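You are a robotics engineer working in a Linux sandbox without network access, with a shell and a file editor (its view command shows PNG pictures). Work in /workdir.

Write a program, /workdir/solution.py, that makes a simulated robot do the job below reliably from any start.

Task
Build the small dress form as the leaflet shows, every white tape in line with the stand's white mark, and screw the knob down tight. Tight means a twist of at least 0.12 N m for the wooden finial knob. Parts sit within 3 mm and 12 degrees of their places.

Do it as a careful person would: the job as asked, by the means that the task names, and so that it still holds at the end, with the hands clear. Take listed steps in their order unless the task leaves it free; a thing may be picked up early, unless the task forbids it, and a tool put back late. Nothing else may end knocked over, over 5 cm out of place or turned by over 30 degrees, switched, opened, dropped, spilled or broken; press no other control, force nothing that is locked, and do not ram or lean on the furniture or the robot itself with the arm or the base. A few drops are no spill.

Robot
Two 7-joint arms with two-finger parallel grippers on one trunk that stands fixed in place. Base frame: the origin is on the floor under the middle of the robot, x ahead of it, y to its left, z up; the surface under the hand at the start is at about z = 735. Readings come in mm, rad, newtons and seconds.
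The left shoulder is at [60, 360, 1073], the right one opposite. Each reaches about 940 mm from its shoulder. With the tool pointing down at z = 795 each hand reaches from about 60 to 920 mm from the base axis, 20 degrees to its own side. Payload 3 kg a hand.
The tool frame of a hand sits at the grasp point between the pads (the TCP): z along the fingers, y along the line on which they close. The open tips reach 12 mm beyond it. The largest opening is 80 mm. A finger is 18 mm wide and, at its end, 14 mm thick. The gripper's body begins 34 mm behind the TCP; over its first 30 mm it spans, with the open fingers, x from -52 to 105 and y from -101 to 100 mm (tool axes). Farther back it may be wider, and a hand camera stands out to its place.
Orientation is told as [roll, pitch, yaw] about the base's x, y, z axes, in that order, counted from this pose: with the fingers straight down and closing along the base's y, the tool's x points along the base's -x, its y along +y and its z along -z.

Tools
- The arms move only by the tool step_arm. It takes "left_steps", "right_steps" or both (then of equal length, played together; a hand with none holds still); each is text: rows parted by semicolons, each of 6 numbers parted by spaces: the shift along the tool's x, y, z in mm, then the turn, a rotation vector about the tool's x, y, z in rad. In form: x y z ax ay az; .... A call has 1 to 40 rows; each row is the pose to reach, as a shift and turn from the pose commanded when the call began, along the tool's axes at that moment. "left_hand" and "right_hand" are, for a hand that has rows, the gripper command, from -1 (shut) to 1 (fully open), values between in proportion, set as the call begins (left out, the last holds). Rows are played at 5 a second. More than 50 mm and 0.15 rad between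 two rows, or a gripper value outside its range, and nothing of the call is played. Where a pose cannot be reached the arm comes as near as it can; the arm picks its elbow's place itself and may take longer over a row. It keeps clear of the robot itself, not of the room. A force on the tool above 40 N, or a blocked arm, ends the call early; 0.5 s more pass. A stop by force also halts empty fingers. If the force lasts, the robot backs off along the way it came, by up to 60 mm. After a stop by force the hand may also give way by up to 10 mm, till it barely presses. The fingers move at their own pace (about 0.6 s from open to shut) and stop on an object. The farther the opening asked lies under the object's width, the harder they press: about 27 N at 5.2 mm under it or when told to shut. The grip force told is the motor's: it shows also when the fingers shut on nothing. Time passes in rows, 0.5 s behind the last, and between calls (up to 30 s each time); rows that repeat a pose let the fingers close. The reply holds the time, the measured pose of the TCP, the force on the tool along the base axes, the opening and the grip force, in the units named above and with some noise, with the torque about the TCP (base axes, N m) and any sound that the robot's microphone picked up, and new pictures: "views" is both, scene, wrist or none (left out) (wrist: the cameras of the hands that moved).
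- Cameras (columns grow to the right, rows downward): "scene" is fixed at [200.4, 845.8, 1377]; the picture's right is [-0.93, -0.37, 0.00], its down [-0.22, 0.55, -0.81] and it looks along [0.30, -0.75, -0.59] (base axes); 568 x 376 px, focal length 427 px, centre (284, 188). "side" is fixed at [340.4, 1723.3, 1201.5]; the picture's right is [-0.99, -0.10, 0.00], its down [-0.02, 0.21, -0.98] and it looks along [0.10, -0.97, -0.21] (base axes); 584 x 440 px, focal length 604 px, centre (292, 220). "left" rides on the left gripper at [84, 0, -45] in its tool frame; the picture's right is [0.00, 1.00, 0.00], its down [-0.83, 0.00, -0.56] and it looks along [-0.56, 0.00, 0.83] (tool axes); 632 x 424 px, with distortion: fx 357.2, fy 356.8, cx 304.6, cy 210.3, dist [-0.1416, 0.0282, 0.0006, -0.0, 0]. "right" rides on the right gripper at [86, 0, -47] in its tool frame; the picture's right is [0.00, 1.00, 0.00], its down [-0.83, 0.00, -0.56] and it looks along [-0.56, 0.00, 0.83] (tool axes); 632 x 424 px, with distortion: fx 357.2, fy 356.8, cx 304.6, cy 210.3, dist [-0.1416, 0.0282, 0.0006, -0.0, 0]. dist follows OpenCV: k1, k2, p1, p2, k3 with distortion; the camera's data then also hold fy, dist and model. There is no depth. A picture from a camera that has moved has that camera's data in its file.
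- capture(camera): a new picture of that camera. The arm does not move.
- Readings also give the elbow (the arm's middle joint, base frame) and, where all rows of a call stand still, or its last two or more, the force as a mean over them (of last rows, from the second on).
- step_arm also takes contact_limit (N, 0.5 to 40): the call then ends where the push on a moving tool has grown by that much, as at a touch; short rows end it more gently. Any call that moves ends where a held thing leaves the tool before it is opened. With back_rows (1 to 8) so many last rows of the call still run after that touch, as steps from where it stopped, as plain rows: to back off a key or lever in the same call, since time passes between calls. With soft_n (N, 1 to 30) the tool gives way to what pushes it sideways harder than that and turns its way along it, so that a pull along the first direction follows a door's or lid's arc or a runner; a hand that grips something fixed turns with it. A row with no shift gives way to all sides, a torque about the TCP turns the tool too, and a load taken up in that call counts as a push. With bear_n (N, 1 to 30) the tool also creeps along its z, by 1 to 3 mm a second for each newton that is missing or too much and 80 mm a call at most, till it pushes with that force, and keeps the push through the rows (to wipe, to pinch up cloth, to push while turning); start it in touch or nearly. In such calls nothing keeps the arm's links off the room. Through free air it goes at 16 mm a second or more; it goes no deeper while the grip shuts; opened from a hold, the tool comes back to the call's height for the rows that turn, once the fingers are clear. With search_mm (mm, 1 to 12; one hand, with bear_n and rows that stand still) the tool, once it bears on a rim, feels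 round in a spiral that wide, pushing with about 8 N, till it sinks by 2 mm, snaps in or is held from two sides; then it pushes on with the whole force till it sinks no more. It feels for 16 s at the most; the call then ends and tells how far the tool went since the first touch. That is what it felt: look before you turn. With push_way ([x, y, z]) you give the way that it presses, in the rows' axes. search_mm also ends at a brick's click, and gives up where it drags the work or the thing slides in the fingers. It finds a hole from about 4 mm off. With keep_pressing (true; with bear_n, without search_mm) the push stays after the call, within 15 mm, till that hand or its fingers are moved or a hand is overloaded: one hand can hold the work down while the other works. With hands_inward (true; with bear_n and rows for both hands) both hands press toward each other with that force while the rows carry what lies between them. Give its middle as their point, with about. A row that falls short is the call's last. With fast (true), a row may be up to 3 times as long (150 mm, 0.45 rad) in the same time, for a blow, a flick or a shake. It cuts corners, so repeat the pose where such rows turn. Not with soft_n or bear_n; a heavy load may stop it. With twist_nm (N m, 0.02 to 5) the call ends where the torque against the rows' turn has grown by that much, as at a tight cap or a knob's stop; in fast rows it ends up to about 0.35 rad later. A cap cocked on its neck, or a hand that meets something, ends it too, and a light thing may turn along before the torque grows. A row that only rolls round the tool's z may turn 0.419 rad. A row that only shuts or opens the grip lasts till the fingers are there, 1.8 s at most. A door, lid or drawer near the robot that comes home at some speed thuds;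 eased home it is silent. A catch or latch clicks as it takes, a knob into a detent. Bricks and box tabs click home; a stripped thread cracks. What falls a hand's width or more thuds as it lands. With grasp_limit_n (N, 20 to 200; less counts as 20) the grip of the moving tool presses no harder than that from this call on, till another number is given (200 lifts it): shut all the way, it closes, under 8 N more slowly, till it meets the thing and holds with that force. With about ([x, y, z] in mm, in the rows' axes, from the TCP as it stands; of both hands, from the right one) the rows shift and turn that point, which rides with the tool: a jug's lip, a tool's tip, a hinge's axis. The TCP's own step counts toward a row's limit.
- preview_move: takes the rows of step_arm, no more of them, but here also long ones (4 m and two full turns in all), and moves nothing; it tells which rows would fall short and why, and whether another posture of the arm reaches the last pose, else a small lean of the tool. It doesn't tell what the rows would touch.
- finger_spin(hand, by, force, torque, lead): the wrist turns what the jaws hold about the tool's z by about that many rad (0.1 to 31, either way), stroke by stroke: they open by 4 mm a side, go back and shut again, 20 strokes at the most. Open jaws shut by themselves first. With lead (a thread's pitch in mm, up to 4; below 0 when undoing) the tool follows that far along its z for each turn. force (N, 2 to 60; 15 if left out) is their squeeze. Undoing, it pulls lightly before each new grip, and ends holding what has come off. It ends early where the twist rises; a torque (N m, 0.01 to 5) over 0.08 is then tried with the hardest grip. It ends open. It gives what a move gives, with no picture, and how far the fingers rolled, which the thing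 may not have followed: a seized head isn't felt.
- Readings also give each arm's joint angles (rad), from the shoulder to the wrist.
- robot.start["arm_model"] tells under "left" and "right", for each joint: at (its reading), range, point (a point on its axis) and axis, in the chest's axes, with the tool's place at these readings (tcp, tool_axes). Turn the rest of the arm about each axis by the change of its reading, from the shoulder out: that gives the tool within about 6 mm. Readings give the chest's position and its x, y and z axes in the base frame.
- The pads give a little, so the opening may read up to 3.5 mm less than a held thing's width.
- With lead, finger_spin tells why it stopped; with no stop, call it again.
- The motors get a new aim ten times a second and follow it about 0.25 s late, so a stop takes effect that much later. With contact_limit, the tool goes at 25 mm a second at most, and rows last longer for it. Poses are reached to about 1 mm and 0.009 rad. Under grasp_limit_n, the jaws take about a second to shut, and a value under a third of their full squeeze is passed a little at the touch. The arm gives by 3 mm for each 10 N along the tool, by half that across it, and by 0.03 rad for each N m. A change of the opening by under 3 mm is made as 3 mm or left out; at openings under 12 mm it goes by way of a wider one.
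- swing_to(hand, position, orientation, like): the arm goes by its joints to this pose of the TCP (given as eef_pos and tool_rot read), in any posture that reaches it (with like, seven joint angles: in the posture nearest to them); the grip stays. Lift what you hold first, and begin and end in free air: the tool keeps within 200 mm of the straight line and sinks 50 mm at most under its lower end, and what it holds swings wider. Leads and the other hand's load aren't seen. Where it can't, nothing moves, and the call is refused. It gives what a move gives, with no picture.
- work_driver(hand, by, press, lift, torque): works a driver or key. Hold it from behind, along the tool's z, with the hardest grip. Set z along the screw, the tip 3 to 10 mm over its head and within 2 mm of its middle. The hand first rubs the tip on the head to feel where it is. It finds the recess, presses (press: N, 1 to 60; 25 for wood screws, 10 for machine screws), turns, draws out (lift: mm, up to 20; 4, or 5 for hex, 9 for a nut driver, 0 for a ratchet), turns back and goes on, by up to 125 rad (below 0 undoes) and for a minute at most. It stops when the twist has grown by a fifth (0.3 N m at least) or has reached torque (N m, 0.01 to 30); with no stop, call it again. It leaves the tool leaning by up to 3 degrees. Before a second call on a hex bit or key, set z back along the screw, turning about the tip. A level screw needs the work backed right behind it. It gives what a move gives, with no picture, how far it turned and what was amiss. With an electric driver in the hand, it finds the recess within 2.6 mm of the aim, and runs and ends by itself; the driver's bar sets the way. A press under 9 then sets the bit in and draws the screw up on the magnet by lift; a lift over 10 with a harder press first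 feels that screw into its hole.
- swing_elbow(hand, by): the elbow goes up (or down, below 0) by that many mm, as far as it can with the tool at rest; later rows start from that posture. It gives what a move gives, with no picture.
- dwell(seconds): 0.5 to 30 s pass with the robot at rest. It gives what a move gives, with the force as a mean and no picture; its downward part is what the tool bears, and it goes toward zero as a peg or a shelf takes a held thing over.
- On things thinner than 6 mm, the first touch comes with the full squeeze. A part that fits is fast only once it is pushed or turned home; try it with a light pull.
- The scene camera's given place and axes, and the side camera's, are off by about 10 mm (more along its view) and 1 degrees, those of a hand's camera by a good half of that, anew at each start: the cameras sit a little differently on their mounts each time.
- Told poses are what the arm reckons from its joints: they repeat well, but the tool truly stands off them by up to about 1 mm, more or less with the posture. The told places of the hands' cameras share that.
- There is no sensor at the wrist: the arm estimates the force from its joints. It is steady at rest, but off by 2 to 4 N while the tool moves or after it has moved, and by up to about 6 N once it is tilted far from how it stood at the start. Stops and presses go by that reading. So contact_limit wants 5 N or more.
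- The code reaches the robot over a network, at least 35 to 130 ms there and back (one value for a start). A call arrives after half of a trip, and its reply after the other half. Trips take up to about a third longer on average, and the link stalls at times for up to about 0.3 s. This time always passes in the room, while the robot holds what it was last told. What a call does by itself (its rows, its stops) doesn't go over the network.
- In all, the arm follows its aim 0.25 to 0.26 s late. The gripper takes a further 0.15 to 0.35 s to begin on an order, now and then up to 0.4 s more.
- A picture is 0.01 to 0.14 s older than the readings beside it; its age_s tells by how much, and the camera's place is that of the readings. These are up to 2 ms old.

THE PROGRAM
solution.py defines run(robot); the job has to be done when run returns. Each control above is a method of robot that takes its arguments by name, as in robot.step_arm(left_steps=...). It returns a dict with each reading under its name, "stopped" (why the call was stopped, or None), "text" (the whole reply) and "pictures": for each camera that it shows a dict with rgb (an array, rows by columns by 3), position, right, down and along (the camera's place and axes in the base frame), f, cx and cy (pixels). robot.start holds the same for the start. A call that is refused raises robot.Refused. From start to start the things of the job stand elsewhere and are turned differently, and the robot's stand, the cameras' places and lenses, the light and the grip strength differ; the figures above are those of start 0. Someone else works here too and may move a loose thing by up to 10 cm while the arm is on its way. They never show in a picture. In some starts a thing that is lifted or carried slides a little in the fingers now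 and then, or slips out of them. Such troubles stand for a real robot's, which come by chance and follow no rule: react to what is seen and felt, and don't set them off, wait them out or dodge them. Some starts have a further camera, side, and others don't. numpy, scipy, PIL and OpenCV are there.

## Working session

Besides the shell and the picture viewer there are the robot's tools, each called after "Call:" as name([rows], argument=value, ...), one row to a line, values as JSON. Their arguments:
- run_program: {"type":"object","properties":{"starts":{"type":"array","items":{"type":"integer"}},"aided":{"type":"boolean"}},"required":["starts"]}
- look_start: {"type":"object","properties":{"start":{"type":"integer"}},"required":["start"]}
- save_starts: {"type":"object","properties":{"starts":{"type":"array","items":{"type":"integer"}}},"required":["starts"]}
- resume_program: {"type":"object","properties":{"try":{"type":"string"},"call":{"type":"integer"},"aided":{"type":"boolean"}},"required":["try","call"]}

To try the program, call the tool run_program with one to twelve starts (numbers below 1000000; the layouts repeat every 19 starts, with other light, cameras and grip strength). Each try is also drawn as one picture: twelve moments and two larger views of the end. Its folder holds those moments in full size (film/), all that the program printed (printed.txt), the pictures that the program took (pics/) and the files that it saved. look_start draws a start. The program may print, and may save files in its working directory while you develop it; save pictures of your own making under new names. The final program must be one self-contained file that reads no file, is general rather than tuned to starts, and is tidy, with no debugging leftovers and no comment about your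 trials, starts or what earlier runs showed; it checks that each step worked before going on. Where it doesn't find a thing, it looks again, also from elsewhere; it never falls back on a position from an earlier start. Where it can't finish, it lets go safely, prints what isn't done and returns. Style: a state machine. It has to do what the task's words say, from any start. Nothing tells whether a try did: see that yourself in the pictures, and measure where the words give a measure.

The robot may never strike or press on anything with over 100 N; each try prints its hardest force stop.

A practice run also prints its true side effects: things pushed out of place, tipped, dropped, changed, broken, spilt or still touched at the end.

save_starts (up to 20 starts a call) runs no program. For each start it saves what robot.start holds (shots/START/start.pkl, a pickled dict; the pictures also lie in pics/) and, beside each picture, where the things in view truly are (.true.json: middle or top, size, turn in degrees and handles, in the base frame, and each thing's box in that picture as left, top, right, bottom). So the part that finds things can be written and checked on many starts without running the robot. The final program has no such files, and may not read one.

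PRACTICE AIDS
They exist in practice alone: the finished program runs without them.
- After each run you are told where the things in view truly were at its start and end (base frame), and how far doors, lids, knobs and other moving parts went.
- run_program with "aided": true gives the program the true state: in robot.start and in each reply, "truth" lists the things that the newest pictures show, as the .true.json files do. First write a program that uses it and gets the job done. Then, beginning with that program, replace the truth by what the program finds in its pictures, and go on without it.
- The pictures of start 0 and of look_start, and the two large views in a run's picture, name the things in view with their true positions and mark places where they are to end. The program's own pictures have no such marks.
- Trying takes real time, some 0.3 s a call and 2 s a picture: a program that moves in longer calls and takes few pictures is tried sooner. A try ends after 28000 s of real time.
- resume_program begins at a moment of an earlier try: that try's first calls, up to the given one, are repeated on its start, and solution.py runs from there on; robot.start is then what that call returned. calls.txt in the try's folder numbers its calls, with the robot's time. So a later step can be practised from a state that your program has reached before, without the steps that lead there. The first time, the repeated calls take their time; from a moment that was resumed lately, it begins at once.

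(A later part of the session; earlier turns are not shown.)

```bash
cd /workdir && cat src/40_arm.py src/50_plan.py
```

```text
# ---------------------------------------------------------------- arms

TRAVEL_Z, PARK_Z = 1090.0, 1140.0
ROW_SHIFT, ROW_TURN, ROWS_A_CALL = 45.0, 0.135, 22
CAMERA_PLACE = np.array([85.0, 0.0, -47.0])
WRIST_INWARD = (1.57, 1.57, 0.75)
REACHED = np.array([2, 2, 2, 0.02, 0.02, 0.02])
GENTLE_GRIP_N, FULL_GRIP_N = 20, 200


class Setback(Exception):
    """A step didn't go as it should."""


def way(start, goal, pace=ROW_SHIFT):
    """Poses a row apart on the straight way from start to goal."""
    step = offset(goal, start)
    count = int(max(norm(step[:3]) / pace, norm(step[3:]) / ROW_TURN)) + 1
    return [nudged(start, share * step) for share in np.arange(1, count + 1) / count]


def aloft(pose):
    """The pose, raised if need be to the height that clears the rod."""
    return at_height(pose, max(pose[2, 3], TRAVEL_Z))


def balls(points, radius):
    return np.c_[points, np.full(len(points), radius)]


class Chain:
    """The joints of an arm, to rehearse moves with."""

    def __init__(self, start, hand):
        model = start["arm_model"][hand]
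        chest = frame(start["chest position"], np.array(start["chest axes"]).T)
        self.at, self.limits = np.array(model["at"]), np.array(model["range"])
        self.points, self.axes = apply(chest, model["point"]), np.array(model["axis"]) @ chest[:3, :3].T
        self.tool = chest @ frame(model["tcp"], np.array(model["tool_axes"]).T)
        self.shoulder = self.points[0]

    def forward(self, joints):
        """A point on each joint's axis, the axes and the tool's pose."""
        moved, points, axes = np.eye(4), [], []
        for point, axis, angle in zip(self.points, self.axes, joints - self.at):
            points.append(apply(moved, point))
            axes.append(moved[:3, :3] @ axis)
            spin = turn(axis * angle)
            moved = moved @ frame(point - spin @ point, spin)
        return np.array(points), np.array(axes), moved @ self.tool

    def toward(self, joints, pose, free=np.ones(7)):
        """The joints after a row to this pose; like the robot's, they move as little as they can."""
        for _ in range(2):
            points, axes, tool = self.forward(joints)
            jacobian = np.c_[np.cross(axes, tool[:3, 3] - points) / 1000, axes].T * free
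            miss = offset(pose, tool) * [1e-3, 1e-3, 1e-3, 1, 1, 1]
            joints = joints + jacobian.T @ np.linalg.solve(jacobian @ jacobian.T + 1e-5 * np.eye(6), miss)
            joints = np.clip(joints, *self.limits.T)
        return joints

    def posture(self, pose):
        """Joints that hold the tool at a pose, pointing down or inward, with the elbow straight up."""
        joints, middle = self.at * [0, 1, 0, 1, 0, 1, 1], self.limits[6].mean()
        joints[0] = np.arctan2(*(pose[:2, 3] - self.shoulder[:2])[::-1]) * self.axes[0, 2]
        if pose[2, 2] < -0.2:
            twist = yaw_of(pose @ inverse(self.forward(joints)[2])) * self.axes[6, 2]
            joints[6] = np.clip(middle + wrap(joints[6] + twist - middle), *self.limits[6])
        else:
            joints[4:] = WRIST_INWARD
        for step in way(self.forward(joints)[2], pose, 80) + [pose]:
            joints = self.toward(joints, step, free=np.arange(7) != 2)
        return joints

    def journey(self, joints, start, goals):
        """The joints, each with the pose that they are meant to reach, on the way from start through the goals.

        Like Arm.travel, the way leads straight up and by a swing to over the first goal; then it goes straight.
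        """
        for pose in way(start, aloft(start)):
            joints = self.toward(joints, pose)
            yield joints, pose
        start = aloft(goals[0])
        swung = self.posture(start)
        yield swung, start
        for share in np.arange(0.1, 1, 0.1):
            yield joints + share * (swung - joints), None
        joints = swung
        for last, goal in zip([start, *goals], goals):
            for pose in way(last, goal):
                joints = self.toward(joints, pose)
                yield joints, pose

    def links(self, joints):
        """Balls (x, y, z, radius) round the elbow, the forearm and the wrist, and the tool's pose."""
        points, axes, tool = self.forward(joints)
        elbow, wrist = points[3], points[5]
        fork = wrist + 0.3 * (elbow - wrist)
        rods = [(elbow, fork, 6, 68), (*apply(tool, [[0, 0, -135], [0, 0, -235]]), 4, 58)]
        rods += [(point - 68 * axis, point + 68 * axis, 4, radius)
                 for point, axis, radius in ((elbow, axes[3], 65), (fork, axes[5], 55), (wrist, axes[5], 62))]
        return np.concatenate([balls(np.linspace(a, b, count), radius) for a, b, count, radius in rods]), tool


def finger_bodies(width):
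    """Corners of the pads and of the slanted fingers behind them, in the tool's frame."""
    for side in (1, -1):
        yield box((-9, 9), (side * width / 2, side * (width / 2 + 14)), (-8, 12))
        yield np.r_[box((-9, 9), (side * width / 2, side * (width / 2 + 14)), (-8,)),
                    box((-11, 11), (side * (width / 2 + 4), side * (width / 2 + 28)), (-36,))]


class Arm:
    """An arm with its gripper and its camera, and its latest readings."""

    def __init__(self, robot, hand):
        self.robot, self.hand, self.side = robot, hand, 1 if hand == "left" else -1
        self.chain, self.camera = Chain(robot.start, hand), Camera()
        self.read(robot.start)
        self.rest_y = self.side * 400

    def read(self, reply):
        """Takes the readings of a reply; tells why the call was stopped, if it was."""
        roll, pitch, yaw = reply[self.hand + "_tool_rot"]
        self.pose = tool_pose(reply[self.hand + "_eef_pos"], yaw, pitch, roll)
        self.joints, self.width = np.array(reply[self.hand + "_joint angles"]), reply[self.hand + "_width"]
        self.force, self.torque = (np.array(reply[self.hand + name]) for name in ("_wrist_force", "_wrist_torque"))
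        return reply["stopped"]

    def play(self, poses, opening=None, **options):
        """Plays a row to each pose; tells why the arm was stopped, if it was."""
        if opening is not None:
            options[self.hand + "_hand"] = float(np.clip(opening / 40 - 1, -1, 1))
        origin = self.pose
        for first in range(0, len(poses), ROWS_A_CALL):
            steps = [offset(inverse(origin) @ pose, np.eye(4)) for pose in poses[first:first + ROWS_A_CALL]]
            rows = "; ".join(" ".join(f"{value:.5f}" for value in step) for step in steps)
            stopped = self.read(self.robot.step_arm(**{self.hand + "_steps": rows}, **options))
            if stopped:
                return stopped
            origin = poses[first + len(steps) - 1]
        return None

    def check_arrival(self, goal, stopped):
        miss = offset(self.pose, goal)
        if stopped or norm(miss[:3]) > 12 or norm(miss[3:]) > 0.08:
            raise Setback(f"the {self.hand} arm didn't get where it should: {stopped or 'out of reach'}")

    def move(self, goal, pace=ROW_SHIFT, **options):
        """Goes straight to a pose that is meant to be free."""
        self.check_arrival(goal, self.play(way(self.pose, goal, pace) + [goal], **options))

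    def travel(self, goal, **options):
        """Goes up, swings across in a good posture and comes down to a pose."""
        if self.pose[2, 3] < TRAVEL_Z - 3:
            self.move(aloft(self.pose))
        above, joints = aloft(goal), self.chain.posture(aloft(goal))
        if np.abs(joints - self.joints).max() > 0.03:
            angles = Rotation.from_matrix(above[:3, :3] @ TOOL_DOWN).as_euler("xyz")
            reply = self.robot.swing_to(hand=self.hand, position=above[:3, 3].tolist(),
                                        orientation=angles.tolist(), like=joints.tolist())
            self.check_arrival(above, self.read(reply))
            note('swing', np.abs(joints - self.joints).max(), offset(self.pose, above))  #dbg
        if goal[2, 3] < TRAVEL_Z or options:
            self.move(goal, **options)

    def feel(self, goal, limit, pace=4.0):
        """Goes slowly toward a pose; tells whether it touched something."""
        return bool(self.play(way(self.pose, goal, pace), contact_limit=limit))

    def roll(self, angle, **options):
        """Turns the tool about its own z in ten rows."""
        return self.play([self.pose @ upright((0, 0, 0), step) for step in np.arange(1, 11) / 10 * angle], **options)

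    def set_fingers(self, opening, rows=3, **options):
        return self.play([self.pose] * rows, opening, **options)

    def shut(self, force=GENTLE_GRIP_N):
        return self.set_fingers(0, rows=8, grasp_limit_n=force)

    @property
    def rest(self):
        return tool_pose((450, self.rest_y, PARK_Z), -self.side * np.pi / 2)

    def park(self):
        self.travel(self.rest)

    def look(self):
        view = View(self.robot.capture(camera=self.hand)["pictures"][self.hand], self.camera)
        for body in finger_bodies(self.width):
            view.hide(apply(self.pose, body), 4 if self.camera.calibrated else 25)
        return view

    def vantage(self, x, y, yaw, pitch, roll=0.0):
        """The tool's pose that puts the camera high over (x, y); the angles are mirrored for the right arm."""
        pose = tool_pose((x, y, 1207), self.side * yaw * DEGREE, pitch * DEGREE, self.side * roll * DEGREE)
        return pose @ frame(-CAMERA_PLACE)


# ---------------------------------------------------------------- planning

Plan = namedtuple("Plan", "arm shape grip opening direct")
Hold = namedtuple("Hold", "arm grip")
PALM = [box((-52, 40), (-101, 101), (-130, -34)), box((40, 105), (-28, 28), (-110, -34))]
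GRIP_HEIGHT = {COLUMN: 31.0, KNOB: 19.0}
WALL_GAP = 175.0
OUTWARD_YAW = 80 * DEGREE
WAIST_Z = SEAT[SLICES[3]] + 10


class Surroundings:
    """What an arm has to keep clear of: balls (x, y, z, radius), the table and the wall on the right."""

    def __init__(self, board, obstacles):
        self.board, self.obstacles = board, np.concatenate(obstacles)
        self.wall_y = board[1, 3] - BOARD_SIZE[1] / 2 - WALL_GAP

    def height(self, points):
        """How far the lowest of the points is over the board or the table."""
        return (points[:, 2] - np.where(beyond(self.board, points[:, :2]) < 25, BOARD_Z, TABLE_Z)).min()

    def hand_room(self, pose, opening):
        """The least room round the hand, beyond what it needs."""
        near = self.obstacles[norm(self.obstacles[:, :3] - pose[:3, 3]) < 260 + self.obstacles[:, 3]]
        local, room = apply(inverse(pose), near[:, :3]), 50.0
        for bodies, needed in ((PALM, 4), (finger_bodies(opening), 1.5)):
            for body in bodies:
                gaps = np.maximum(body.min(0) - local, local - body.max(0)).max(1) - near[:, 3]
                room = gaps.min(initial=room + needed) - needed
        palm = apply(pose, np.concatenate(PALM))
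        return min(room, 3 * (self.height(palm) - 3), palm[:, 1].min() - self.wall_y)

    def link_room(self, links):
        gaps = norm(links[:, None, :3] - self.obstacles[:, :3]) - self.obstacles[:, 3] - links[:, 3:]
        return min(gaps.min(), (links[:, 1] - links[:, 3]).min() - self.wall_y,
                   (links[:, 2] - links[:, 3]).min() - BOARD_Z)

    def rehearse(self, arm, trips, opening):
        """How awkward it is to make these trips, each a list of poses, in turn; infinite if it can't be done."""
        chain, start, joints, room, slack = arm.chain, arm.pose, arm.joints, 50.0, 1.0
        for goals in trips:
            for joints, pose in chain.journey(joints, start, goals):
                links, tool = chain.links(joints)
                room = min(room, self.hand_room(tool, opening), self.link_room(links))
                slack = min(slack, np.abs(joints[:, None] - chain.limits).min(), joints[3] - 0.45)
                if room < 0 or slack < 0.06 or (pose is not None and norm(offset(tool, pose) / REACHED) > 1):
                    return np.inf
            start = goals[-1]
        return crowding(room) + 3 * ramp(slack, 0.45, 0.0) ** 2


def crowding(room):
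    return 3 * ramp(room, 25, 0) ** 2


def downhill(thing):
    """The thing with its x axis pointing down its slope, if it is round and so has no front."""
    if thing.shape.taped or tilt_of(thing.pose) < 2 * DEGREE:
        return thing
    spin = np.arctan2(-thing.pose[2, 1], -thing.pose[2, 0])
    return Thing(thing.shape, thing.pose @ upright((0, 0, 0), spin), thing.spread)


def grips(shape, direct):
    """Tool poses in the shape's frame that hold it, each with an opening and a cost.

    Direct ones let the part go onto the rod in the camera's sight; the others only serve to move it aside.
    """
    spins = (0, 180) if shape.taped and direct else range(0, 360, 30)
    pitches = (0, 14, 28, 40, -16) if not direct else (0,) if shape is KNOB else (0, 14)
    backs = (0,) if not shape.taped else (6,) if direct else (0, 12, -12)
    for spin, pitch, back, play in itertools.product(spins, pitches, backs, (12, 6)):
        grip = tool_pose((0, shape.middle[1], GRIP_HEIGHT.get(shape, 13.5)), spin * DEGREE)
        grip = grip @ frame((-back, 0, 0), turn([0, pitch * DEGREE, 0]))
        opening = np.ptp(apply(inverse(grip), shape.points)[:, 1]) + play
        if opening <= 80 and not (back and spin % 180):
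            slant = shape.taped * (abs(np.sin(spin * DEGREE)) + 4 * (spin % 90 > 0))
            yield grip, opening, abs(pitch) / 14 + abs(back) / 12 + slant + (play < 12)


def clear_of_table(thing, grip, opening, surroundings):
    """The tool's pose for a grip, raised until the fingertips clear the table, and by how much."""
    pose = thing.pose @ grip
    tips = apply(pose, np.concatenate(list(finger_bodies(opening))))
    rise = max(0.0, 1.5 - surroundings.height(tips))
    return shifted(pose, rise * thing.pose[:3, 2] / max(thing.pose[2, 2], 0.5)), rise


def over_rod(arm, shape, grip, stand, gap):
    """The tool's pose that holds a part upright and in line with the stand, its foot gap mm over the rod."""
    yaw = yaw_of(stand.pose) if shape.taped else -arm.side * OUTWARD_YAW - yaw_of(grip @ frame(axes=TOOL_DOWN))
    return upright([*stand.pose[:2, 3], TIP_Z + gap], yaw) @ grip


def plan_pick(thing, stand, surroundings, direct, failed):
    """The least awkward way to take a thing, and with direct to bring it over the rod; None if there is none."""
    options = []
    for arm, around in surroundings.items():
        stretch = ramp(norm(thing.pose[:2, 3] - arm.chain.shoulder[:2]), 450, 850)
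        for grip, opening, cost in grips(thing.shape, direct):
            pose, rise = clear_of_table(thing, grip, opening, around)
            room = around.hand_room(pose, opening)
            tried = sum(arm is other and norm(offset(pose, earlier) / [20, 20, 20, 0.2, 0.2, 0.4]) < 1
                        for other, earlier in failed)
            if room > 0 and rise < 7:
                options.append((cost + stretch + rise / 2 + 4 * tried, crowding(room), pose,
                                Plan(arm, thing.shape, grip, opening, direct)))
    best, lowest = None, np.inf
    for cost, at_least, pose, plan in sorted(options, key=lambda option: option[0] + option[1]):
        if cost + at_least >= lowest:
            break
        then = over_rod(plan.arm, thing.shape, plan.grip, stand, 20) if direct else plan.arm.rest
        cost += surroundings[plan.arm].rehearse(plan.arm, [[pose], [then]], plan.opening)
        if cost < lowest:
            best, lowest = plan, cost
    return best


def plan_set_down(arm, grip, surroundings):
    """The tool's pose that sets the held part upright on a roomy spot of the board; None if there is none."""
    spots = apply(surroundings.board, box(range(-120, 121, 30), range(-380, 381, 20), (0,)))
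    x, y, z, radius = surroundings.obstacles.T
    gaps = np.hypot(spots[:, :1] - x, spots[:, 1:2] - y) - radius - 80 * ((z > BOARD_Z + 70) & (z < TRAVEL_Z))
    room = gaps[:, z < TRAVEL_Z].min(1)
    worth = np.minimum(room, 100) - np.abs(norm(spots[:, :2] - arm.chain.shoulder[:2]) - 520) / 5
    for index in np.argsort(-worth)[:60:4]:
        for yaw in (-80, -30, -130, 20):
            pose = upright(spots[index], arm.side * yaw * DEGREE - yaw_of(grip @ frame(axes=TOOL_DOWN))) @ grip
            if room[index] > 50 and surroundings.rehearse(arm, [[pose]], min(arm.width + 25, 80)) < 3:
                return pose
    return None


def way_to_waist(pose, short=0):
    """The poses by which a hand comes to the form's waist: high up, beside the form, and round the waist."""
    beside = pose @ frame((0, 0, -90))
    return [at_height(beside, PARK_Z), beside, pose @ frame((0, 0, -short))]


def plan_hold(stand, surroundings, failed):
    """The least awkward way to hold the form by its waist from the side; None if there is none."""
    best, lowest = None, np.inf
    for (arm, around), spin, skew in itertools.product(surroundings.items(), range(0, 360, 90), (0, 15, -15)):
        lengthwise = spin % 180 == 0
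        grip = tool_pose((0, 0, WAIST_Z), (spin + skew) * DEGREE, 89 * DEGREE) @ frame((0, 0, -16 if lengthwise else -4))
        pose = stand.pose @ grip
        inward = -arm.side * pose[1, 2]
        if inward > 0.3:
            tried = sum(arm is other and norm(offset(pose, earlier)[3:]) < 0.1 for other, earlier in failed)
            cost = 2 * (1 - inward) + (not lengthwise) + abs(skew) / 5 + 4 * tried
            cost += around.rehearse(arm, [way_to_waist(pose, 20)], 80)
            if cost < lowest:
                best, lowest = Hold(arm, grip), cost
    return best
```

```bash
cd /workdir && sed -n 1,270p src/60_job.py
```

```text
# ---------------------------------------------------------------- the job

class State(Enum):
    LOOK_ROUND = auto()
    CALIBRATE = auto()
    TAKE_STOCK = auto()
    PLAN_NEXT = auto()
    APPROACH = auto()
    GRASP = auto()
    SET_ASIDE = auto()
    ALIGN = auto()
    THREAD = auto()
    INSPECT = auto()
    STEADY_FORM = auto()
    SCREW = auto()
    TIGHTEN = auto()
    RELEASE = auto()
    RECOVER = auto()
    GIVE_UP = auto()
    DONE = auto()


# Places of the left camera (x, y, yaw, pitch, roll); those of later rounds count from the board's middle.
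ROUNDS = [[(420, 90, 0, 24, 0), (600, 90, 0, 24, 0), (600, 320, 0, 24, 10), (420, 320, 0, 24, 10)],
          [(-90, 130, -60, 24, 0), (130, 150, -110, 24, 0), (130, 420, -30, 24, 0), (-40, 450, 0, 24, 0)],
          [(-60, 20, 0, 40, 0), (160, 20, -20, 20, 0), (160, 300, 20, 20, 0), (0, 300, 20, 40, 0)]]
TRIES_A_PART = 7
TOUCH_N = 8
# How far below the rod's tip a part's foot is led, and how far it has to get before it is let go.
THREAD_DEPTH = {CAP: (14.0, 8.0), KNOB: (6.0, 2.3)}
STROKE = 150 * DEGREE
SINK_A_STROKE = 0.8 * STROKE / (2 * np.pi)
FELT_GIVE, TIGHT_NM = 1.6, 0.12
AIMS_ASIDE = np.array([(0, 0, 0), (0, 0, 0), (1.0, 1.2, 0), (-1.0, -1.2, 0), (-1.5, 1.0, 0), (1.5, -1.0, 0)])


class Builder:
    """The state machine: each state is the method of its name, which returns the next state."""

    def __init__(self, robot):
        self.arms, self.refused = [Arm(robot, "left"), Arm(robot, "right")], robot.Refused
        self.board = self.stand = self.plan = self.held = None
        self.subject, self.holder, self.knob = ORDER[0], None, None
        self.leaflet = np.empty((0, 3))
        self.views, self.round = [], 0
        self.loose, self.stacked = {}, []
        self.within_reach, self.failed, self.tries = set(), [], Counter()
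        self.touches, self.trouble = 0, ""

    def run(self, state=State.LOOK_ROUND):
        while state is not State.DONE:
            snapshot(self, state)  #dbg
            try:
                state = getattr(self, state.name.lower())()
            except (Setback, self.refused) as error:
                self.trouble = str(error)
                print(f"{self.subject.name}: {self.trouble}")
                self.tries[self.subject] += 1
                state = State.RECOVER if self.tries[self.subject] < TRIES_A_PART else State.GIVE_UP

    @property
    def due(self):
        """The part whose turn it is."""
        return ORDER[len(self.stacked)]

    @property
    def arm(self):
        return self.plan.arm

    def surroundings(self, arm, without=(), stacked=None):
        """What is in an arm's way, leaving out some loose parts."""
        obstacles = [balls(self.leaflet, 8)]
        for other in self.arms:
            obstacles.append(balls(other.chain.shoulder + np.outer(np.arange(-300, 61, 60), UP),
                                   65 if other is arm else 90))
            if other is not arm:
                links, tool = other.chain.links(other.joints)
                obstacles += [links, balls(apply(tool, box((0, 70), (-60, 0, 60), (-60,))), 60)]
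        if self.stand:
            load = [shape.points[::3] + SEAT[shape] * UP for shape in (self.stacked if stacked is None else stacked)]
            obstacles.append(balls(apply(self.stand.pose, np.concatenate([self.stand.shape.points[::2], *load])), 2))
            obstacles.append(balls(apply(self.stand.pose, np.outer(np.arange(20, ROD_TOP - 8, 6), UP)), 10))
        obstacles += [balls(thing.hull[::3], 1) for shape, thing in self.loose.items() if shape not in without]
        return Surroundings(self.board, obstacles)

    def look(self, arm):
        """A picture in which what the arm holds is left out."""
        view = arm.look()
        if self.held and arm is self.arm:
            view.hide(apply(arm.pose, self.held.hull), 6)
        return view

    # ------------------------------------------------------------ finding out where things are

    def look_round(self):
        if self.round == len(ROUNDS):
            self.trouble = f"the {self.due.name if self.stand else 'stand'} is nowhere to be seen"
            return State.GIVE_UP
        for arm in self.arms:
            arm.park()
        for arm in self.arms:
            x0, y0 = self.board[:2, 3] if self.round else (0, 0)
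            for x, y, *angles in ROUNDS[self.round]:
                pose = arm.vantage(x0 + x, y0 + arm.side * y, *angles)
                if self.round == 0 or self.surroundings(arm).rehearse(arm, [[pose]], 80) < np.inf:
                    arm.travel(pose)
                    self.views.append(self.look(arm))
            arm.park()
        self.round += 1
        return State.TAKE_STOCK if all(arm.camera.calibrated for arm in self.arms) else State.CALIBRATE

    def calibrate(self):
        """Finds how the cameras really sit, with more pictures from all round the stand."""
        for arm in self.arms:
            arm.camera.balance_on([view for view in self.views if view.camera is arm.camera])
        self.board = find_board(self.views)
        self.stand = find_bare_stand(self.views, self.search_area())
        if not self.stand:
            return State.LOOK_ROUND
        self.choose_rests()
        for arm in self.arms:
            for yaw in (10, -80, -170):
                arm.travel(tool_pose([*self.stand.pose[:2, 3], TIP_Z + 35], arm.side * yaw * DEGREE))
                self.views.append(arm.look())
            arm.park()
            own = [view for view in self.views if view.camera is arm.camera]
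            resolve(agree(sightings_in(own, [self.stand.shape, *ORDER], self.search_area())), [arm.camera])
            arm.camera.calibrated = True
            note(arm.hand, offset(arm.camera.correction, np.eye(4)) * [1, 1, 1, 57.3, 57.3, 57.3])  #dbg
        self.board = find_board(self.views)
        return State.TAKE_STOCK

    def search_area(self):
        """The cells of GRID in which parts may lie; it widens from round to round."""
        area = beyond(self.board, GRID) < 70 * self.round
        if len(self.leaflet):
            foot = self.leaflet[self.leaflet[:, 2] == TABLE_Z]
            area &= GRID[..., 0] < np.interp(GRID[..., 1], foot[:, 1], foot[:, 0] + 50, np.inf, np.inf)
        return area

    def choose_rests(self):
        """Lets the arms wait well to the sides of the stand."""
        y = self.stand.pose[1, 3]
        self.arms[0].rest_y = max(y + 380, 480)
        self.arms[1].rest_y = max(min(y - 380, -450), self.board[1, 3] - BOARD_SIZE[1] / 2 - 10)
        for arm in self.arms:
            arm.park()

    def take_stock(self):
        if len(self.stacked) < 2:
            stand = find_bare_stand(self.views, self.search_area())
        else:
            stand = find_loaded_stand(self.views, self.search_area(), Stand(self.stacked), self.stand.pose)
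        if not stand:
            return State.LOOK_ROUND
        note('stand', against(stand))  #dbg
        self.stand = Thing(Stand(self.stacked), stand.pose)
        if not self.held and self.due_is_on(self.views):
            return self.count_as_on()
        for view, body in itertools.product(self.views, self.stand.shape.bodies):
            view.hide(self.stand.place(body))
        wanted = [shape for shape in ORDER[len(self.stacked):] if not (self.held and shape is self.held.shape)]
        self.loose = resolve(agree(sightings_in(self.views, wanted, self.search_area())))
        self.loose = {shape: downhill(thing) for shape, thing in self.loose.items()}
        for thing in self.loose.values(): note(' ', against(thing))  #dbg
        if not len(self.leaflet):
            self.leaflet = find_leaflet(self.views, self.board, self.loose.values())
        missing = [shape for shape in wanted if shape not in self.loose]
        if self.due in missing or (missing and self.round < 2):
            return State.LOOK_ROUND
        self.within_reach.clear()
        self.choose_rests()
        if self.held:
            return State.ALIGN if self.plan.direct and self.tries[self.subject] % 3 else State.SET_ASIDE
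        return State.PLAN_NEXT

    # ------------------------------------------------------------ taking a part

    def plan_for(self, shape, direct):
        """A direct plan reckons with things as they will be at the part's turn, the other kind as they are."""
        before = ORDER[:ORDER.index(shape)] if direct else self.stacked
        around = {arm: self.surroundings(arm, [shape, *before], before) for arm in self.arms}
        return plan_pick(self.loose[shape], self.stand, around, direct, self.failed)

    def choose_plan(self):
        for shape in ORDER[len(self.stacked) + 1:]:
            if shape in self.loose and shape not in self.within_reach:
                self.within_reach.add(shape)
                if not self.plan_for(shape, True) and (plan := self.plan_for(shape, False)):
                    return plan
        plan = self.plan_for(self.due, True) or self.plan_for(self.due, False)
        place = self.loose[self.due].pose
        for neighbour in sorted(self.loose.values(), key=lambda thing: apart(thing.pose, place))[1:]:
            if not plan and apart(neighbour.pose, place) < 110:
                plan = self.plan_for(neighbour.shape, False)
        return plan

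    def plan_next(self):
        self.subject = self.due
        if self.due not in self.loose:
            return State.RECOVER
        plan = self.choose_plan()
        if not plan:
            raise Setback("there is no room to take it")
        self.plan, self.subject = plan, plan.shape
        note('plan', plan.arm.hand, plan.shape.name, plan.direct, plan.opening, angles(self.loose[plan.shape].pose @ plan.grip))  #dbg
        return State.APPROACH

    def grasp_pose(self):
        return clear_of_table(self.loose[self.plan.shape], self.plan.grip, self.plan.opening,
                              self.surroundings(self.arm))[0]

    def find_again(self, reach):
        """Checks in a new picture that the planned part lies where it did, and measures its place."""
        shape, view = self.plan.shape, self.arm.look()
        thing = refit(self.loose[shape], view, reach)
        note('seen', against(thing), 'merit', merit(thing, [view]), keep(view, [thing]))  #dbg
        step = offset(thing.pose, self.loose[shape].pose)
        if merit(thing, [view]) < 0.45 or norm(step[:2]) > 1.5 * reach:
            raise Setback("it isn't where it was")
        self.loose[shape] = thing

    def approach(self):
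        arm, pose = self.arm, self.grasp_pose()
        self.failed.append((arm, pose))
        arm.travel(shifted(pose, 60 * UP), opening=self.plan.opening)
        self.find_again(6)
        pose = self.grasp_pose()
        arm.move(shifted(pose, 32 * UP))
        if arm.feel(pose, TOUCH_N) and arm.pose[2, 3] > pose[2, 3] + 3:
            raise Setback("a finger touched something on the way down")
        return State.GRASP

    def grasp(self):
        arm, shape = self.arm, self.plan.shape
        view = arm.look().bare(arm.pose)
        thing = Thing(shape, inverse(arm.pose) @ self.loose[shape].pose, np.array([5, 5, 1, 0.02, 0.02, 0.1]))
        fit([(thing, view)], 3)
        note('between', thing.support, offset(thing.pose, thing.expected), keep(view, [thing]))  #dbg
        if thing.support < 0.3:
            raise Setback("it isn't between the fingers")
        arm.shut()
        self.held = thing
        note('width', arm.width, arm.force)  #dbg
        self.check_grip()
        del self.loose[shape]
        arm.move(aloft(arm.pose))
        self.check_grip()
        self.failed.pop()
        return State.ALIGN if self.plan.direct else State.SET_ASIDE

    def check_grip(self):
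        if self.arm.width < 0.4 * self.held.shape.size.min():
            self.held = None
            raise Setback("it is not in the fingers")

    def measure_held(self):
        """Finds how the part sits in the fingers; returns the picture, with the part left out, or None."""
        self.check_grip()
        view = self.arm.look()
        local = view.bare(self.arm.pose)
        thing = find_in_hand(self.held.shape, self.held.pose, local, self.arm.width)
        note('held', against(thing, self.arm.pose), 'slid', offset(thing.pose, self.held.pose), self.arm.width, keep(local, [thing]))  #dbg
        if thing.support < 0.45:
            return None
        self.held = thing
        view.hide(apply(self.arm.pose, thing.hull), 4)
        return view

    def let_go(self, rise):
```

```bash
cd /workdir && sed -n 270,520p src/60_job.py; cat debug_part.py
```

```text
    def let_go(self, rise):
        """Opens the fingers clear of the part and takes the hand up."""
        self.arm.set_fingers(np.ptp(apply(self.held.pose, self.held.shape.points)[:, 1]) + 12, rows=5)
        self.held = None
        self.arm.move(shifted(self.arm.pose, rise * UP))

    def put_down(self):
        """Stands the held part on a roomy spot of the board."""
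        arm, shape = self.arm, self.held.shape
        pose = plan_set_down(arm, inverse(self.held.pose), self.surroundings(arm))
        if pose is None:
            raise Setback("there is no room to set it down")
        arm.travel(shifted(pose, 25 * UP))
        self.check_grip()
        arm.feel(shifted(pose, -4 * UP), TOUCH_N, pace=2.5)
        place = arm.pose @ self.held.pose
        self.loose[shape] = Thing(shape, upright([*place[:2, 3], BOARD_Z], yaw_of(place)), FLAT)
        self.let_go(60)

    def set_aside(self):
        """Moves the held part to where it is easy to take."""
        self.measure_held()
        self.put_down()
        self.find_again(10)
        self.tries[self.subject] += 1
        self.arm.park()
        return State.PLAN_NEXT

    # ------------------------------------------------------------ putting a part on the rod

    def measure_stand(self, view):
        stand = Thing(Stand(self.stacked), at_height(self.stand.pose, BOARD_Z), FLAT * [1, 1, 1, 1, 1, 0.04])
        fit([(stand, view)], 6)
        note('stand', against(stand), 'mark', tape_contrast(stand, view), keep(view, [stand]))  #dbg
        if stand.support < 0.5 or (self.due.taped and tape_contrast(stand, view) < 0.3):
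            raise Setback("the stand isn't where it was")
        self.stand = stand

    def aim(self, gap):
        return over_rod(self.arm, self.held.shape, inverse(self.held.pose), self.stand, gap)

    def align(self):
        """Brings the hole over the rod, measuring both in the same picture."""
        self.arm.travel(self.aim(18))
        for _ in range(4):
            view = self.measure_held()
            if not view or tilt_of(self.aim(0) @ frame(axes=TOOL_DOWN)) > 20 * DEGREE:
                return State.SET_ASIDE
            self.measure_stand(view)
            miss = offset(self.aim(0), self.arm.pose)
            note('miss', miss)  #dbg
            if norm(miss[:2]) < 3 and norm(miss[3:]) < 3 * DEGREE:
                return State.THREAD
            self.arm.move(self.aim(14), pace=10)
        raise Setback("the hole doesn't stay over the rod")

    def thread(self):
        """Lowers the part until the rod is through it, and lets it slide down."""
        arm, shape = self.arm, self.held.shape
        aside = self.stand.pose[:3, :3] @ AIMS_ASIDE[self.touches % len(AIMS_ASIDE)]
        arm.move(shifted(self.aim(5), aside), pace=10)
        depth, enough = THREAD_DEPTH.get(shape, (20.0, 8.0))
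        goal = shifted(self.aim(-depth), aside)
        touched = arm.feel(goal, TOUCH_N, pace=2 if shape is KNOB else 3)
        note('thread', touched, offset(arm.pose, goal), arm.force)  #dbg
        view = arm.look().bare(arm.pose)
        still = fit_in_hand(shape, self.held.pose, view, arm.width, STEADY, ignored=[DARK])
        note('still', against(still, arm.pose), offset(still.pose, self.held.pose), 'depth', TIP_Z - (arm.pose @ still.pose)[2, 3], keep(view, [still]))  #dbg
        if still.support > 0.6 * self.held.support and (arm.pose @ still.pose)[2, 3] < TIP_Z - enough:
            self.let_go(TRAVEL_Z - arm.pose[2, 3])
            return State.INSPECT
        self.touches += 1
        if self.touches % len(AIMS_ASIDE) == 0:
            raise Setback("it doesn't go onto the rod")
        return State.ALIGN

    def due_is_on(self, views):
        """Whether the views show the due part in its place; the knob may still be at the top of its thread."""
        shape = self.due
        seat = self.stand.pose @ frame((SEAT[shape] + 3 * (shape is KNOB)) * UP)
        views = [view for view in views if in_sight(view, seat[:3, 3])]
        if not views:
            return False
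        thing = Thing(shape, seat, np.array([0.7, 0.7, 10, 0.02, 0.02, 0.2]))
        fit([(thing, view) for view in views], 4)
        miss = offset(thing.pose, seat)
        note('seat', shape.name, miss, 'merit', merit(thing, views), keep(views[0], [thing]))  #dbg
        return (merit(thing, views) > 0.4 and norm(miss[:3]) < 4 + 2 * (shape is KNOB)
                and (not shape.taped or abs(miss[5]) < 12 * DEGREE))

    def count_as_on(self):
        print(f"{self.due.name}: on the stand")
        self.touches = 0
        if self.due is KNOB:
            return State.STEADY_FORM
        self.stacked.append(self.due)
        return State.PLAN_NEXT

    def inspect(self):
        view = self.arm.look()
        self.arm.park()
        if not self.due_is_on([view]):
            raise Setback("it doesn't show in its place")
        return self.count_as_on()

    # ------------------------------------------------------------ screwing the knob down

    def steady_form(self):
        """Takes the form by its waist, so that it doesn't turn along with the knob."""
        hold = plan_hold(self.stand, {arm: self.surroundings(arm, stacked=ORDER) for arm in self.arms}, self.failed)
        if not hold:
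            raise Setback("there is no room to hold the form")
        arm, (high, beside, waist) = hold.arm, way_to_waist(self.stand.pose @ hold.grip)
        note('hold', arm.hand, waist[:3, 2], hold.grip[:3, 2])  #dbg
        self.failed.append((arm, waist))
        arm.travel(high, opening=80)
        arm.move(beside)
        self.measure_stand(arm.look())
        _, beside, waist = way_to_waist(self.stand.pose @ hold.grip)
        arm.move(beside)
        self.holder = arm
        arm.move(waist, pace=10)
        arm.shut(FULL_GRIP_N)
        note('waist', arm.width, arm.force, arm.torque * 100)  #dbg
        if arm.width < 15:
            raise Setback("the form isn't between the fingers")
        self.knob = Thing(KNOB, self.stand.pose @ frame((SEAT[KNOB] + 4) * UP))
        self.turner.travel(self.over_knob(-STROKE / 2, 25), opening=KNOB.size[0] + 12)
        return State.SCREW

    @property
    def turner(self):
        return next(arm for arm in self.arms if arm is not self.holder)

    def over_knob(self, yaw, rise):
        place = self.knob.pose[:3, 3] + (GRIP_HEIGHT[KNOB] + rise) * UP
        return tool_pose(place, yaw - self.turner.side * OUTWARD_YAW)

    def measure_knob(self):
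        """Looks at the knob from two sides and puts the open fingers round it; tells its height over its seat."""
        arm, views = self.turner, []
        for yaw in (-STROKE / 2, STROKE / 2):
            arm.move(self.over_knob(yaw, 25))
            views.append(arm.look())
        knob = Thing(KNOB, self.knob.pose, np.array([5, 5, 5, 0.01, 0.01, 0.01]))
        fit([(knob, view) for view in views], 5)
        note('knob', against(knob), 'merit', merit(knob, views), 'gap', knob.pose[2, 3] - BOARD_Z - SEAT[KNOB], keep(views[0], [knob]))  #dbg
        if merit(knob, views) < 0.4:
            raise Setback("it doesn't show on top of the form")
        self.knob = knob
        arm.move(self.over_knob(STROKE / 2, 0), pace=8)
        return knob.pose[2, 3] - BOARD_Z - SEAT[KNOB]

    def stroke(self, angle=STROKE, **options):
        """Turns the knob by a stroke of the wrist and goes back open; tells whether the stroke was cut short."""
        arm, start = self.turner, self.turner.pose
        arm.set_fingers(0, rows=4, grasp_limit_n=FULL_GRIP_N)
        if arm.width < 0.7 * KNOB.size[0]:
            raise Setback("it is not between the fingers")
        stopped = arm.roll(angle, **options)
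        note('stroke', bool(stopped), arm.torque[2], arm.width, arm.force)  #dbg
        arm.set_fingers(KNOB.size[0] + 12, rows=4)
        arm.roll(offset(inverse(arm.pose) @ start, np.eye(4))[5])
        if stopped and "torque" not in stopped:
            raise Setback(stopped)
        return bool(stopped)

    def screw(self):
        """Runs the knob down until it is near the cap."""
        for _ in range(int((self.measure_knob() - 1.5) / SINK_A_STROKE)):
            self.stroke()
        return State.TIGHTEN

    def tighten(self):
        """Turns on till the felt is squeezed and the fingers slip; then two slow turns must meet a hard twist."""
        gap = self.measure_knob()
        if gap > 3.5:
            raise Setback("it doesn't go down")
        for strokes in (int((gap + FELT_GIVE) / SINK_A_STROKE), 2, 2, 2):
            for _ in range(strokes):
                self.stroke()
            if all(self.stroke(30 * DEGREE, twist_nm=1.7 * TIGHT_NM) for _ in range(2)):
                print("knob: tight")
                return State.RELEASE
        raise Setback("it doesn't get tight")

    def release(self):
        """Takes both hands away and checks that the form stands complete."""
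        arm = self.turner
        self.clear_hands()
        view = arm.look()
        for each in self.arms:
            each.park()
        self.measure_stand(view)
        if not self.due_is_on([view]):
            raise Setback("it doesn't show in its place")
        print("The dress form is built.")
        return State.DONE

    # ------------------------------------------------------------ when something goes wrong

    def clear_hands(self):
        """Takes the hands up; the one at the form's waist lets go last and backs out first."""
        for arm in sorted(self.arms, key=lambda each: each is self.holder):
            if arm is self.holder:
                arm.set_fingers(80, rows=6)
                high, beside, _ = way_to_waist(arm.pose)
                arm.move(beside, pace=15)
                self.holder = None
                arm.move(high)
            elif arm.pose[2, 3] < TRAVEL_Z - 3:
                arm.play(way(arm.pose, aloft(arm.pose)))

    def recover(self):
        """Takes the hands up and starts looking anew."""
        self.clear_hands()
        if self.held:
            self.arm.shut()
            if self.arm.width < 0.4 * self.held.shape.size.min():
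                self.held = None
        for arm in self.arms:
            if not (self.held and arm is self.arm):
                arm.set_fingers(80)
        self.views, self.round = [], 0
        return State.LOOK_ROUND

    def give_up(self):
        """Sets down what is held, takes the hands away and tells what isn't done."""
        try:
            self.clear_hands()
            if self.held:
                self.put_down()
            for arm in self.arms:
                arm.park()
        except (Setback, self.refused) as error:
            print(f"Couldn't take the hands away: {error}.")
        print(f"Not done, as {self.trouble}. Not in place: "
              + ", ".join(shape.name for shape in ORDER[len(self.stacked):]))
        return State.DONE


def run(robot):
    Builder(robot).run()


# ---- development only
import pickle, time as _time
_LOG = open('log.txt', 'w'); _D = dict(truth={}, n=0, time=0, t0=_time.time())
_TN = {'column': 'turned column', 'neck': 'cream felt neck', 'neck cap': 'brass neck cap', 'knob': 'wooden finial knob', 'stand': 'iron dress form stand'}
def _f(a):
    if isinstance(a, np.ndarray):
        if a.shape == (6,): a = a * [1, 1, 1, 57.3, 57.3, 57.3] if np.abs(a[3:]).max() < 3.2 and not _D.get('raw') else a
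        return '[' + ' '.join('%.1f' % v for v in a.ravel()) + ']'
    return '%.2f' % a if isinstance(a, (float, np.floating)) else str(a)
def note(*a): print('%3d %4.0f %4.0f' % (_D['n'], _D['time'], _time.time() - _D['t0']), *map(_f, a), file=_LOG, flush=True)
def angles(pose): return np.r_[pose[:3, 3], Rotation.from_matrix(pose[:3, :3] @ TOOL_DOWN).as_euler('xyz')]
def against(thing, origin=np.eye(4)):
    n = thing.shape.name; t = _D['truth'].get(_TN.get(n, n.replace(' slice', ' felt slice'))); pose = origin @ thing.pose
    m = apply(pose, thing.shape.middle); s = '%s %s yaw %.0f tilt %.0f s%.2f' % (n, _f(m), yaw_of(pose) / DEGREE, tilt_of(pose) / DEGREE, thing.support)
    if t: s += ' ERR %s %s T%s' % (_f((m - t['centre'])[:2 if n == 'stand' else 3]), '%.1f' % (wrap(yaw_of(pose) - t['yaw'] * DEGREE) / DEGREE) if thing.shape.tape is not None else '', t['tilt'])
    return s
def keep(view, things):
    im = cv2.resize(view.rgb, None, fx=2, fy=2, interpolation=cv2.INTER_CUBIC)[..., ::-1].copy()
    for thing in things:
        for m in thing.matches:
            if m.view is view:
                for p, w, e in zip(view.project(thing.place(m.points)), m.weights, misses(m)):
                    cv2.circle(im, tuple(np.round((p * 2 + .5) * 16).astype(int)), 24, (0, 255, 0) if w > .3 and abs(e) < 1.3 else (0, 0, 255), -1, cv2.LINE_AA, 4)
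    name = 'k%03d_%s.jpg' % (_D['n'], things[0].shape.name.replace(' ', '') if things else ''); cv2.imwrite(name, im[::-1, ::-1]); return name
class _Spy:
    def __init__(self, robot): self.robot, self.start, self.Refused = robot, robot.start, robot.Refused; self.take(robot.start); self.calls = open('texts.txt', 'w')
    def take(self, reply):
        _D['time'] = reply.get('time', _D['time'])
        for t in reply.get('truth', []): _D['truth'][t['name']] = t
    def __getattr__(self, name):
        def call(**kw):
            reply = getattr(self.robot, name)(**kw); _D['n'] += 1; self.take(reply)
            print(_D['n'], name, {k: (v if len(str(v)) < 80 else '%d rows, last %s' % (v.count(';') + 1, v.split(';')[-1]) if isinstance(v, str) else '..') for k, v in kw.items()}, '\n', reply['text'][:1500], file=self.calls, flush=True)
            heard = [l for l in reply['text'].split('\n') if 'heard' in l or 'short' in l]
            if reply.get('stopped') or heard: note('   !', name, reply.get('stopped'), heard)
            if name == 'capture':
                pickle.dump(dict(picture=reply['pictures'][kw['camera']], hand=kw['camera'], truth=reply.get('truth'), last=_D.get('last'), cams=[(a.camera.correction, a.camera.balance) for a in _D['b'].arms]), open('p%03d.pkl' % _D['n'], 'wb'))
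            elif 'left_eef_pos' in reply or 'right_eef_pos' in reply: _D['last'] = {k: v for k, v in reply.items() if k not in ('pictures', 'text', 'truth')}
            return reply
        return call
_SH = {s.name: s for s in ORDER}
def snapshot(b, state):
    note(state.name)
    th = lambda t: t and (t.shape.name, t.pose, t.support)
    p = b.plan
    pickle.dump(dict(last=_D.get('last'), n=_D['n'], state=state.name, board=b.board, stand=th(b.stand), held=th(b.held), leaflet=b.leaflet, loose=[th(t) for t in b.loose.values()], stacked=len(b.stacked), holder=b.holder and b.holder.hand, knob=th(b.knob),
                     reach=[s.name for s in b.within_reach], plan=p and (p.arm.hand, p.shape.name, *p[2:]), arms=[(a.camera.correction, a.camera.balance, a.camera.calibrated, a.rest_y) for a in b.arms]), open('s%03d.pkl' % _D['n'], 'wb'))
def restore(b, d):
    b.board, b.leaflet, b.stacked = d['board'], d['leaflet'], ORDER[:d['stacked']]
    def th(e):
        if not e: return None
        t = Thing(_SH.get(e[0]) or Stand(b.stacked), e[1], FLAT); t.support = e[2]; return t
    b.stand, b.held, b.loose, b.within_reach = th(d['stand']), th(d['held']), {_SH[e[0]]: th(e) for e in d['loose']}, {_SH[n] for n in d['reach']}
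    for a, e in zip(b.arms, d['arms']): a.camera.correction, a.camera.balance, a.camera.calibrated, a.rest_y = e
    b.holder, b.knob = d.get('holder') and b.arms[d['holder'] == 'right'], th(d.get('knob'))
    p = d['plan']; b.plan = p and Plan(b.arms[p[0] == 'right'], _SH[p[1]], *p[2:])
    b.subject = b.plan.shape if b.plan else b.due
    return State[d['state']]
RESUME = None
def run(robot):
    if RESUME: robot.start.setdefault('arm_model', RESUME['start']['arm_model']); [robot.start.setdefault(k, v) for k, v in RESUME['last'].items()]
    else: pickle.dump({k: v for k, v in robot.start.items() if k != 'pictures'}, open('start.pkl', 'wb'))
    b = _D['b'] = Builder(_Spy(robot))
    try:
        if RESUME:
            _D['n'] = RESUME['n']; _D['last'] = RESUME['last']
            for a in b.arms: a.chain = Chain(RESUME['start'], a.hand)
            state = restore(b, RESUME)
            experiment(b) if 'experiment' in globals() else b.run(state)
        else: b.run()
    finally: note('end')
```

```bash
cd /workdir && cat tmp/state.py; echo ------; cat tmp/t_stock.py; echo -----; cat tmp/t_plan.py; echo ----; cat tmp/t_why.py; ls runs | tail -30
```

```text
import sys; sys.path.insert(0,'/workdir')
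import os; os.chdir('/workdir')
from dev import *
import tempfile
code=''.join(open(f).read() for f in sorted(glob.glob('/workdir/src/*.py')))+open('/workdir/debug_part.py').read()
os.makedirs('/workdir/tmp/scratch',exist_ok=True); os.chdir('/workdir/tmp/scratch')
exec(compile(code,'src','exec'),globals())
def note(*a): print(*map(_f,a))
class R: Refused=KeyError
def builder(run,n):
    d=pickle.load(open(f'/workdir/runs/{run}/s{n:03d}.pkl','rb')); r=R(); r.start=pickle.load(open(f'/workdir/runs/{run}/start.pkl','rb'))
    b=Builder(r); restore(b,d)
    for a in b.arms: a.read(d['last']); a.park=lambda:None
    for t in r.start.get('truth',[]): _D['truth'][t['name']]=t
    return b
def view_of(b,run,n):
    d=pickle.load(open(f'/workdir/runs/{run}/p{n:03d}.pkl','rb')); a=b.arms[d['hand']=='right']; a.read(d['last'])
    v=View(d['picture'],a.camera)
    for body in finger_bodies(a.width): v.hide(apply(a.pose,body),4)
    for t in d['truth'] or []: _D['truth'][t['name']]=t
    return v
def pics(run,a,b): return [n for n in range(a,b+1) if os.path.exists(f'/workdir/runs/{run}/p{n:03d}.pkl')]
def why(b,sh,direct):
    th=b.loose[sh]
    for arm in b.arms:
        around=b.surroundings(arm,[sh])
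        for grip,op,cost in grips(sh,direct):
            pose,rise=clear_of_table(th,grip,op,around); room=around.hand_room(pose,op); w='room %.0f rise %.0f'%(room,rise)
            if room>0 and rise<7:
                w='ok'; chain=arm.chain
                for joints,p in chain.journey(arm.joints,arm.pose,[pose]):
                    links,tool=chain.links(joints); h=around.hand_room(tool,op); l=around.link_room(links); sl=np.abs(joints[:,None]-chain.limits).min(1)
                    if h<0 or l<0 or sl.min()<.06 or joints[3]<.51 or (p is not None and norm(offset(tool,p)/REACHED)>1):
                        w='hand %.0f link %.0f slack j%d %.2f miss %s at %s'%(h,l,sl.argmin()+1,sl.min(),p is not None and norm(offset(tool,p)/REACHED).round(1),tool[:3,3].round()); break
            print(arm.hand,Rotation.from_matrix(pose[:3,:3]@TOOL_DOWN).as_euler('xyz',True).round(),op.round(),w)
------
from state import *
import time
for run in sys.argv[1:]:
    L=[l for l in open(f'/workdir/runs/{run}/log.txt') if 'TAKE_STOCK' in l]; n=int(L[0].split()[0])
    b=builder(run,n); b.views=[view_of(b,run,k) for k in pics(run,0,n)]; b.round=1; out=[]
    def note(*a):
        if a[0]==' ':
            s=a[1]; e=np.array(s.split('ERR [')[1].split(']')[0].split(),float); tl=float(s.split('tilt ')[1].split()[0]); T=float(s.split(' T')[-1]); sup=float(s.split(' s0')[-1][:3]) if ' s0' in s else 1
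            if norm(e)>3 or abs(tl-T)>3 or sup<.7: out.append(s)
    globals()['note']=note
    t=time.time(); st=b.take_stock(); print(run,st,len(b.loose),'%.0fs'%(time.time()-t),*out,sep='\n   ' if out else ' ')
-----
import sys,time; sys.path.insert(0,'.')
from dev import *
globals().update(src('00','10','20','30','40','50','60'))
note=lambda *a:None
class R: Refused=KeyError
def world(k):
    r=R(); r.start=pickle.load(open(f'shots/{k}/start.pkl','rb')); b=Builder(r); T=all_truth(k)
    tb=truth_of(T,'dress form project board'); b.board=upright([*tb['centre'][:2],741],np.radians(tb['yaw']+90))
    def th(sh):
        t=truth_of(T,sh.name); P=upright([*t['centre'][:2],741],np.radians(t['yaw'])); 
        if t['tilt']:
            d=(np.array(t['centre'][:2])-b.board[:2,3]); e=np.abs(d)-BOARD_SIZE/2; out=np.zeros(3); out[e.argmax()]=np.sign(d[e.argmax()])
            P=frame(t['centre'],turn(np.cross(UP,out)*np.radians(t['tilt']))@P[:3,:3]); return downhill(Thing(sh,shifted(P,-P[:3,:3]@sh.middle)))
        return Thing(sh,shifted(P,-P[:3,:3]@(sh.middle*[1,1,0])+(t['foot_top_z'][0]-741)*UP),FLAT)
    b.stand=th(Stand()); b.loose={s:th(s) for s in ORDER}
    tl=truth_of(T,'dress form leaflet')
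    if tl:
        P=upright([*tl['centre'][:2],735],np.radians(tl['yaw']+90)); b.leaflet=np.array([apply(P,[-96-15+.45*z,y,0])+z*UP for y in range(-230,231,12) for z in range(0,281,14)])
    for a in b.arms:
        def park(a=a): a.pose=a.rest; a.joints=a.chain.posture(a.rest)
        a.park=park
    b.choose_rests(); return b
if __name__=='__main__':
  for k in map(int,sys.argv[1:]):
    b=world(k); t0=time.time(); out=[]
    for sh in ORDER:
        p=b.plan_for(sh,True)
        if not p: p=b.plan_for(sh,False)
        if not p: out.append(sh.name+' NONE'); continue
        pose=b.loose[sh].pose@p.grip; a=Rotation.from_matrix(pose[:3,:3]@TOOL_DOWN).as_euler('xyz',True)
        out.append(f"{sh.name[:3]}:{p.arm.hand[0]}{a[2]:.0f}"+(f"p{a[1]:.0f}" if abs(a[1])>1 else '')+('' if p.direct else ' ASIDE'))
    print(k,round(time.time()-t0),'s',' '.join(out))
----
import sys; sys.path.insert(0,'.'); sys.path.insert(0,'tmp')
from t_plan import *
k=int(sys.argv[1]); sh=[s for s in ORDER if s.name.startswith(sys.argv[2])][0]
b=world(k); th=b.loose[sh]; print(th.pose.round(2)); print([(s.name,t.pose[:2,3].round()) for s,t in b.loose.items() if apart(t.pose,th.pose)<200], b.board[:2,3])
for arm in b.arms:
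    around=b.surroundings(arm,[sh])
    for grip,op,cost in grips(sh,False):
        pose,rise=clear_of_table(th,grip,op,around); room=around.hand_room(pose,op)
        if room>0 and rise<7 and op>35:
            why='ok'; chain=arm.chain
            for joints,p in chain.journey(arm.joints,arm.pose,[pose]):
                links,tool=chain.links(joints); h=around.hand_room(tool,op); l=around.link_room(links); sl=np.abs(joints[:,None]-chain.limits).min(1)
                if h<0 or l<0 or sl.min()<.06 or joints[3]<.51 or (p is not None and norm(offset(tool,p)/REACHED)>1):
                    why='hand %.0f link %.0f slack j%d %.2f miss %s at %s'%(h,l,sl.argmin()+1,sl.min(),p is not None and norm(offset(tool,p)/REACHED).round(1),tool[:3,3].round()); break
            print(arm.hand,Rotation.from_matrix(pose[:3,:3]@TOOL_DOWN).as_euler('xyz',True).round(),'rise %.1f'%rise,why)
006_start0
007_start0
008_start0
009_start0
010_start0
011_start0
012_start0
013_start0
014_start0
014_start1
015_start0
016_start0
017_start0
018_start0
019_start0
020_start0
021_start0
022_start0
023_start1
023_start10
023_start11
023_start13
023_start14
023_start3
023_start4
023_start5
023_start6
023_start7
023_start8
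023_start9
```

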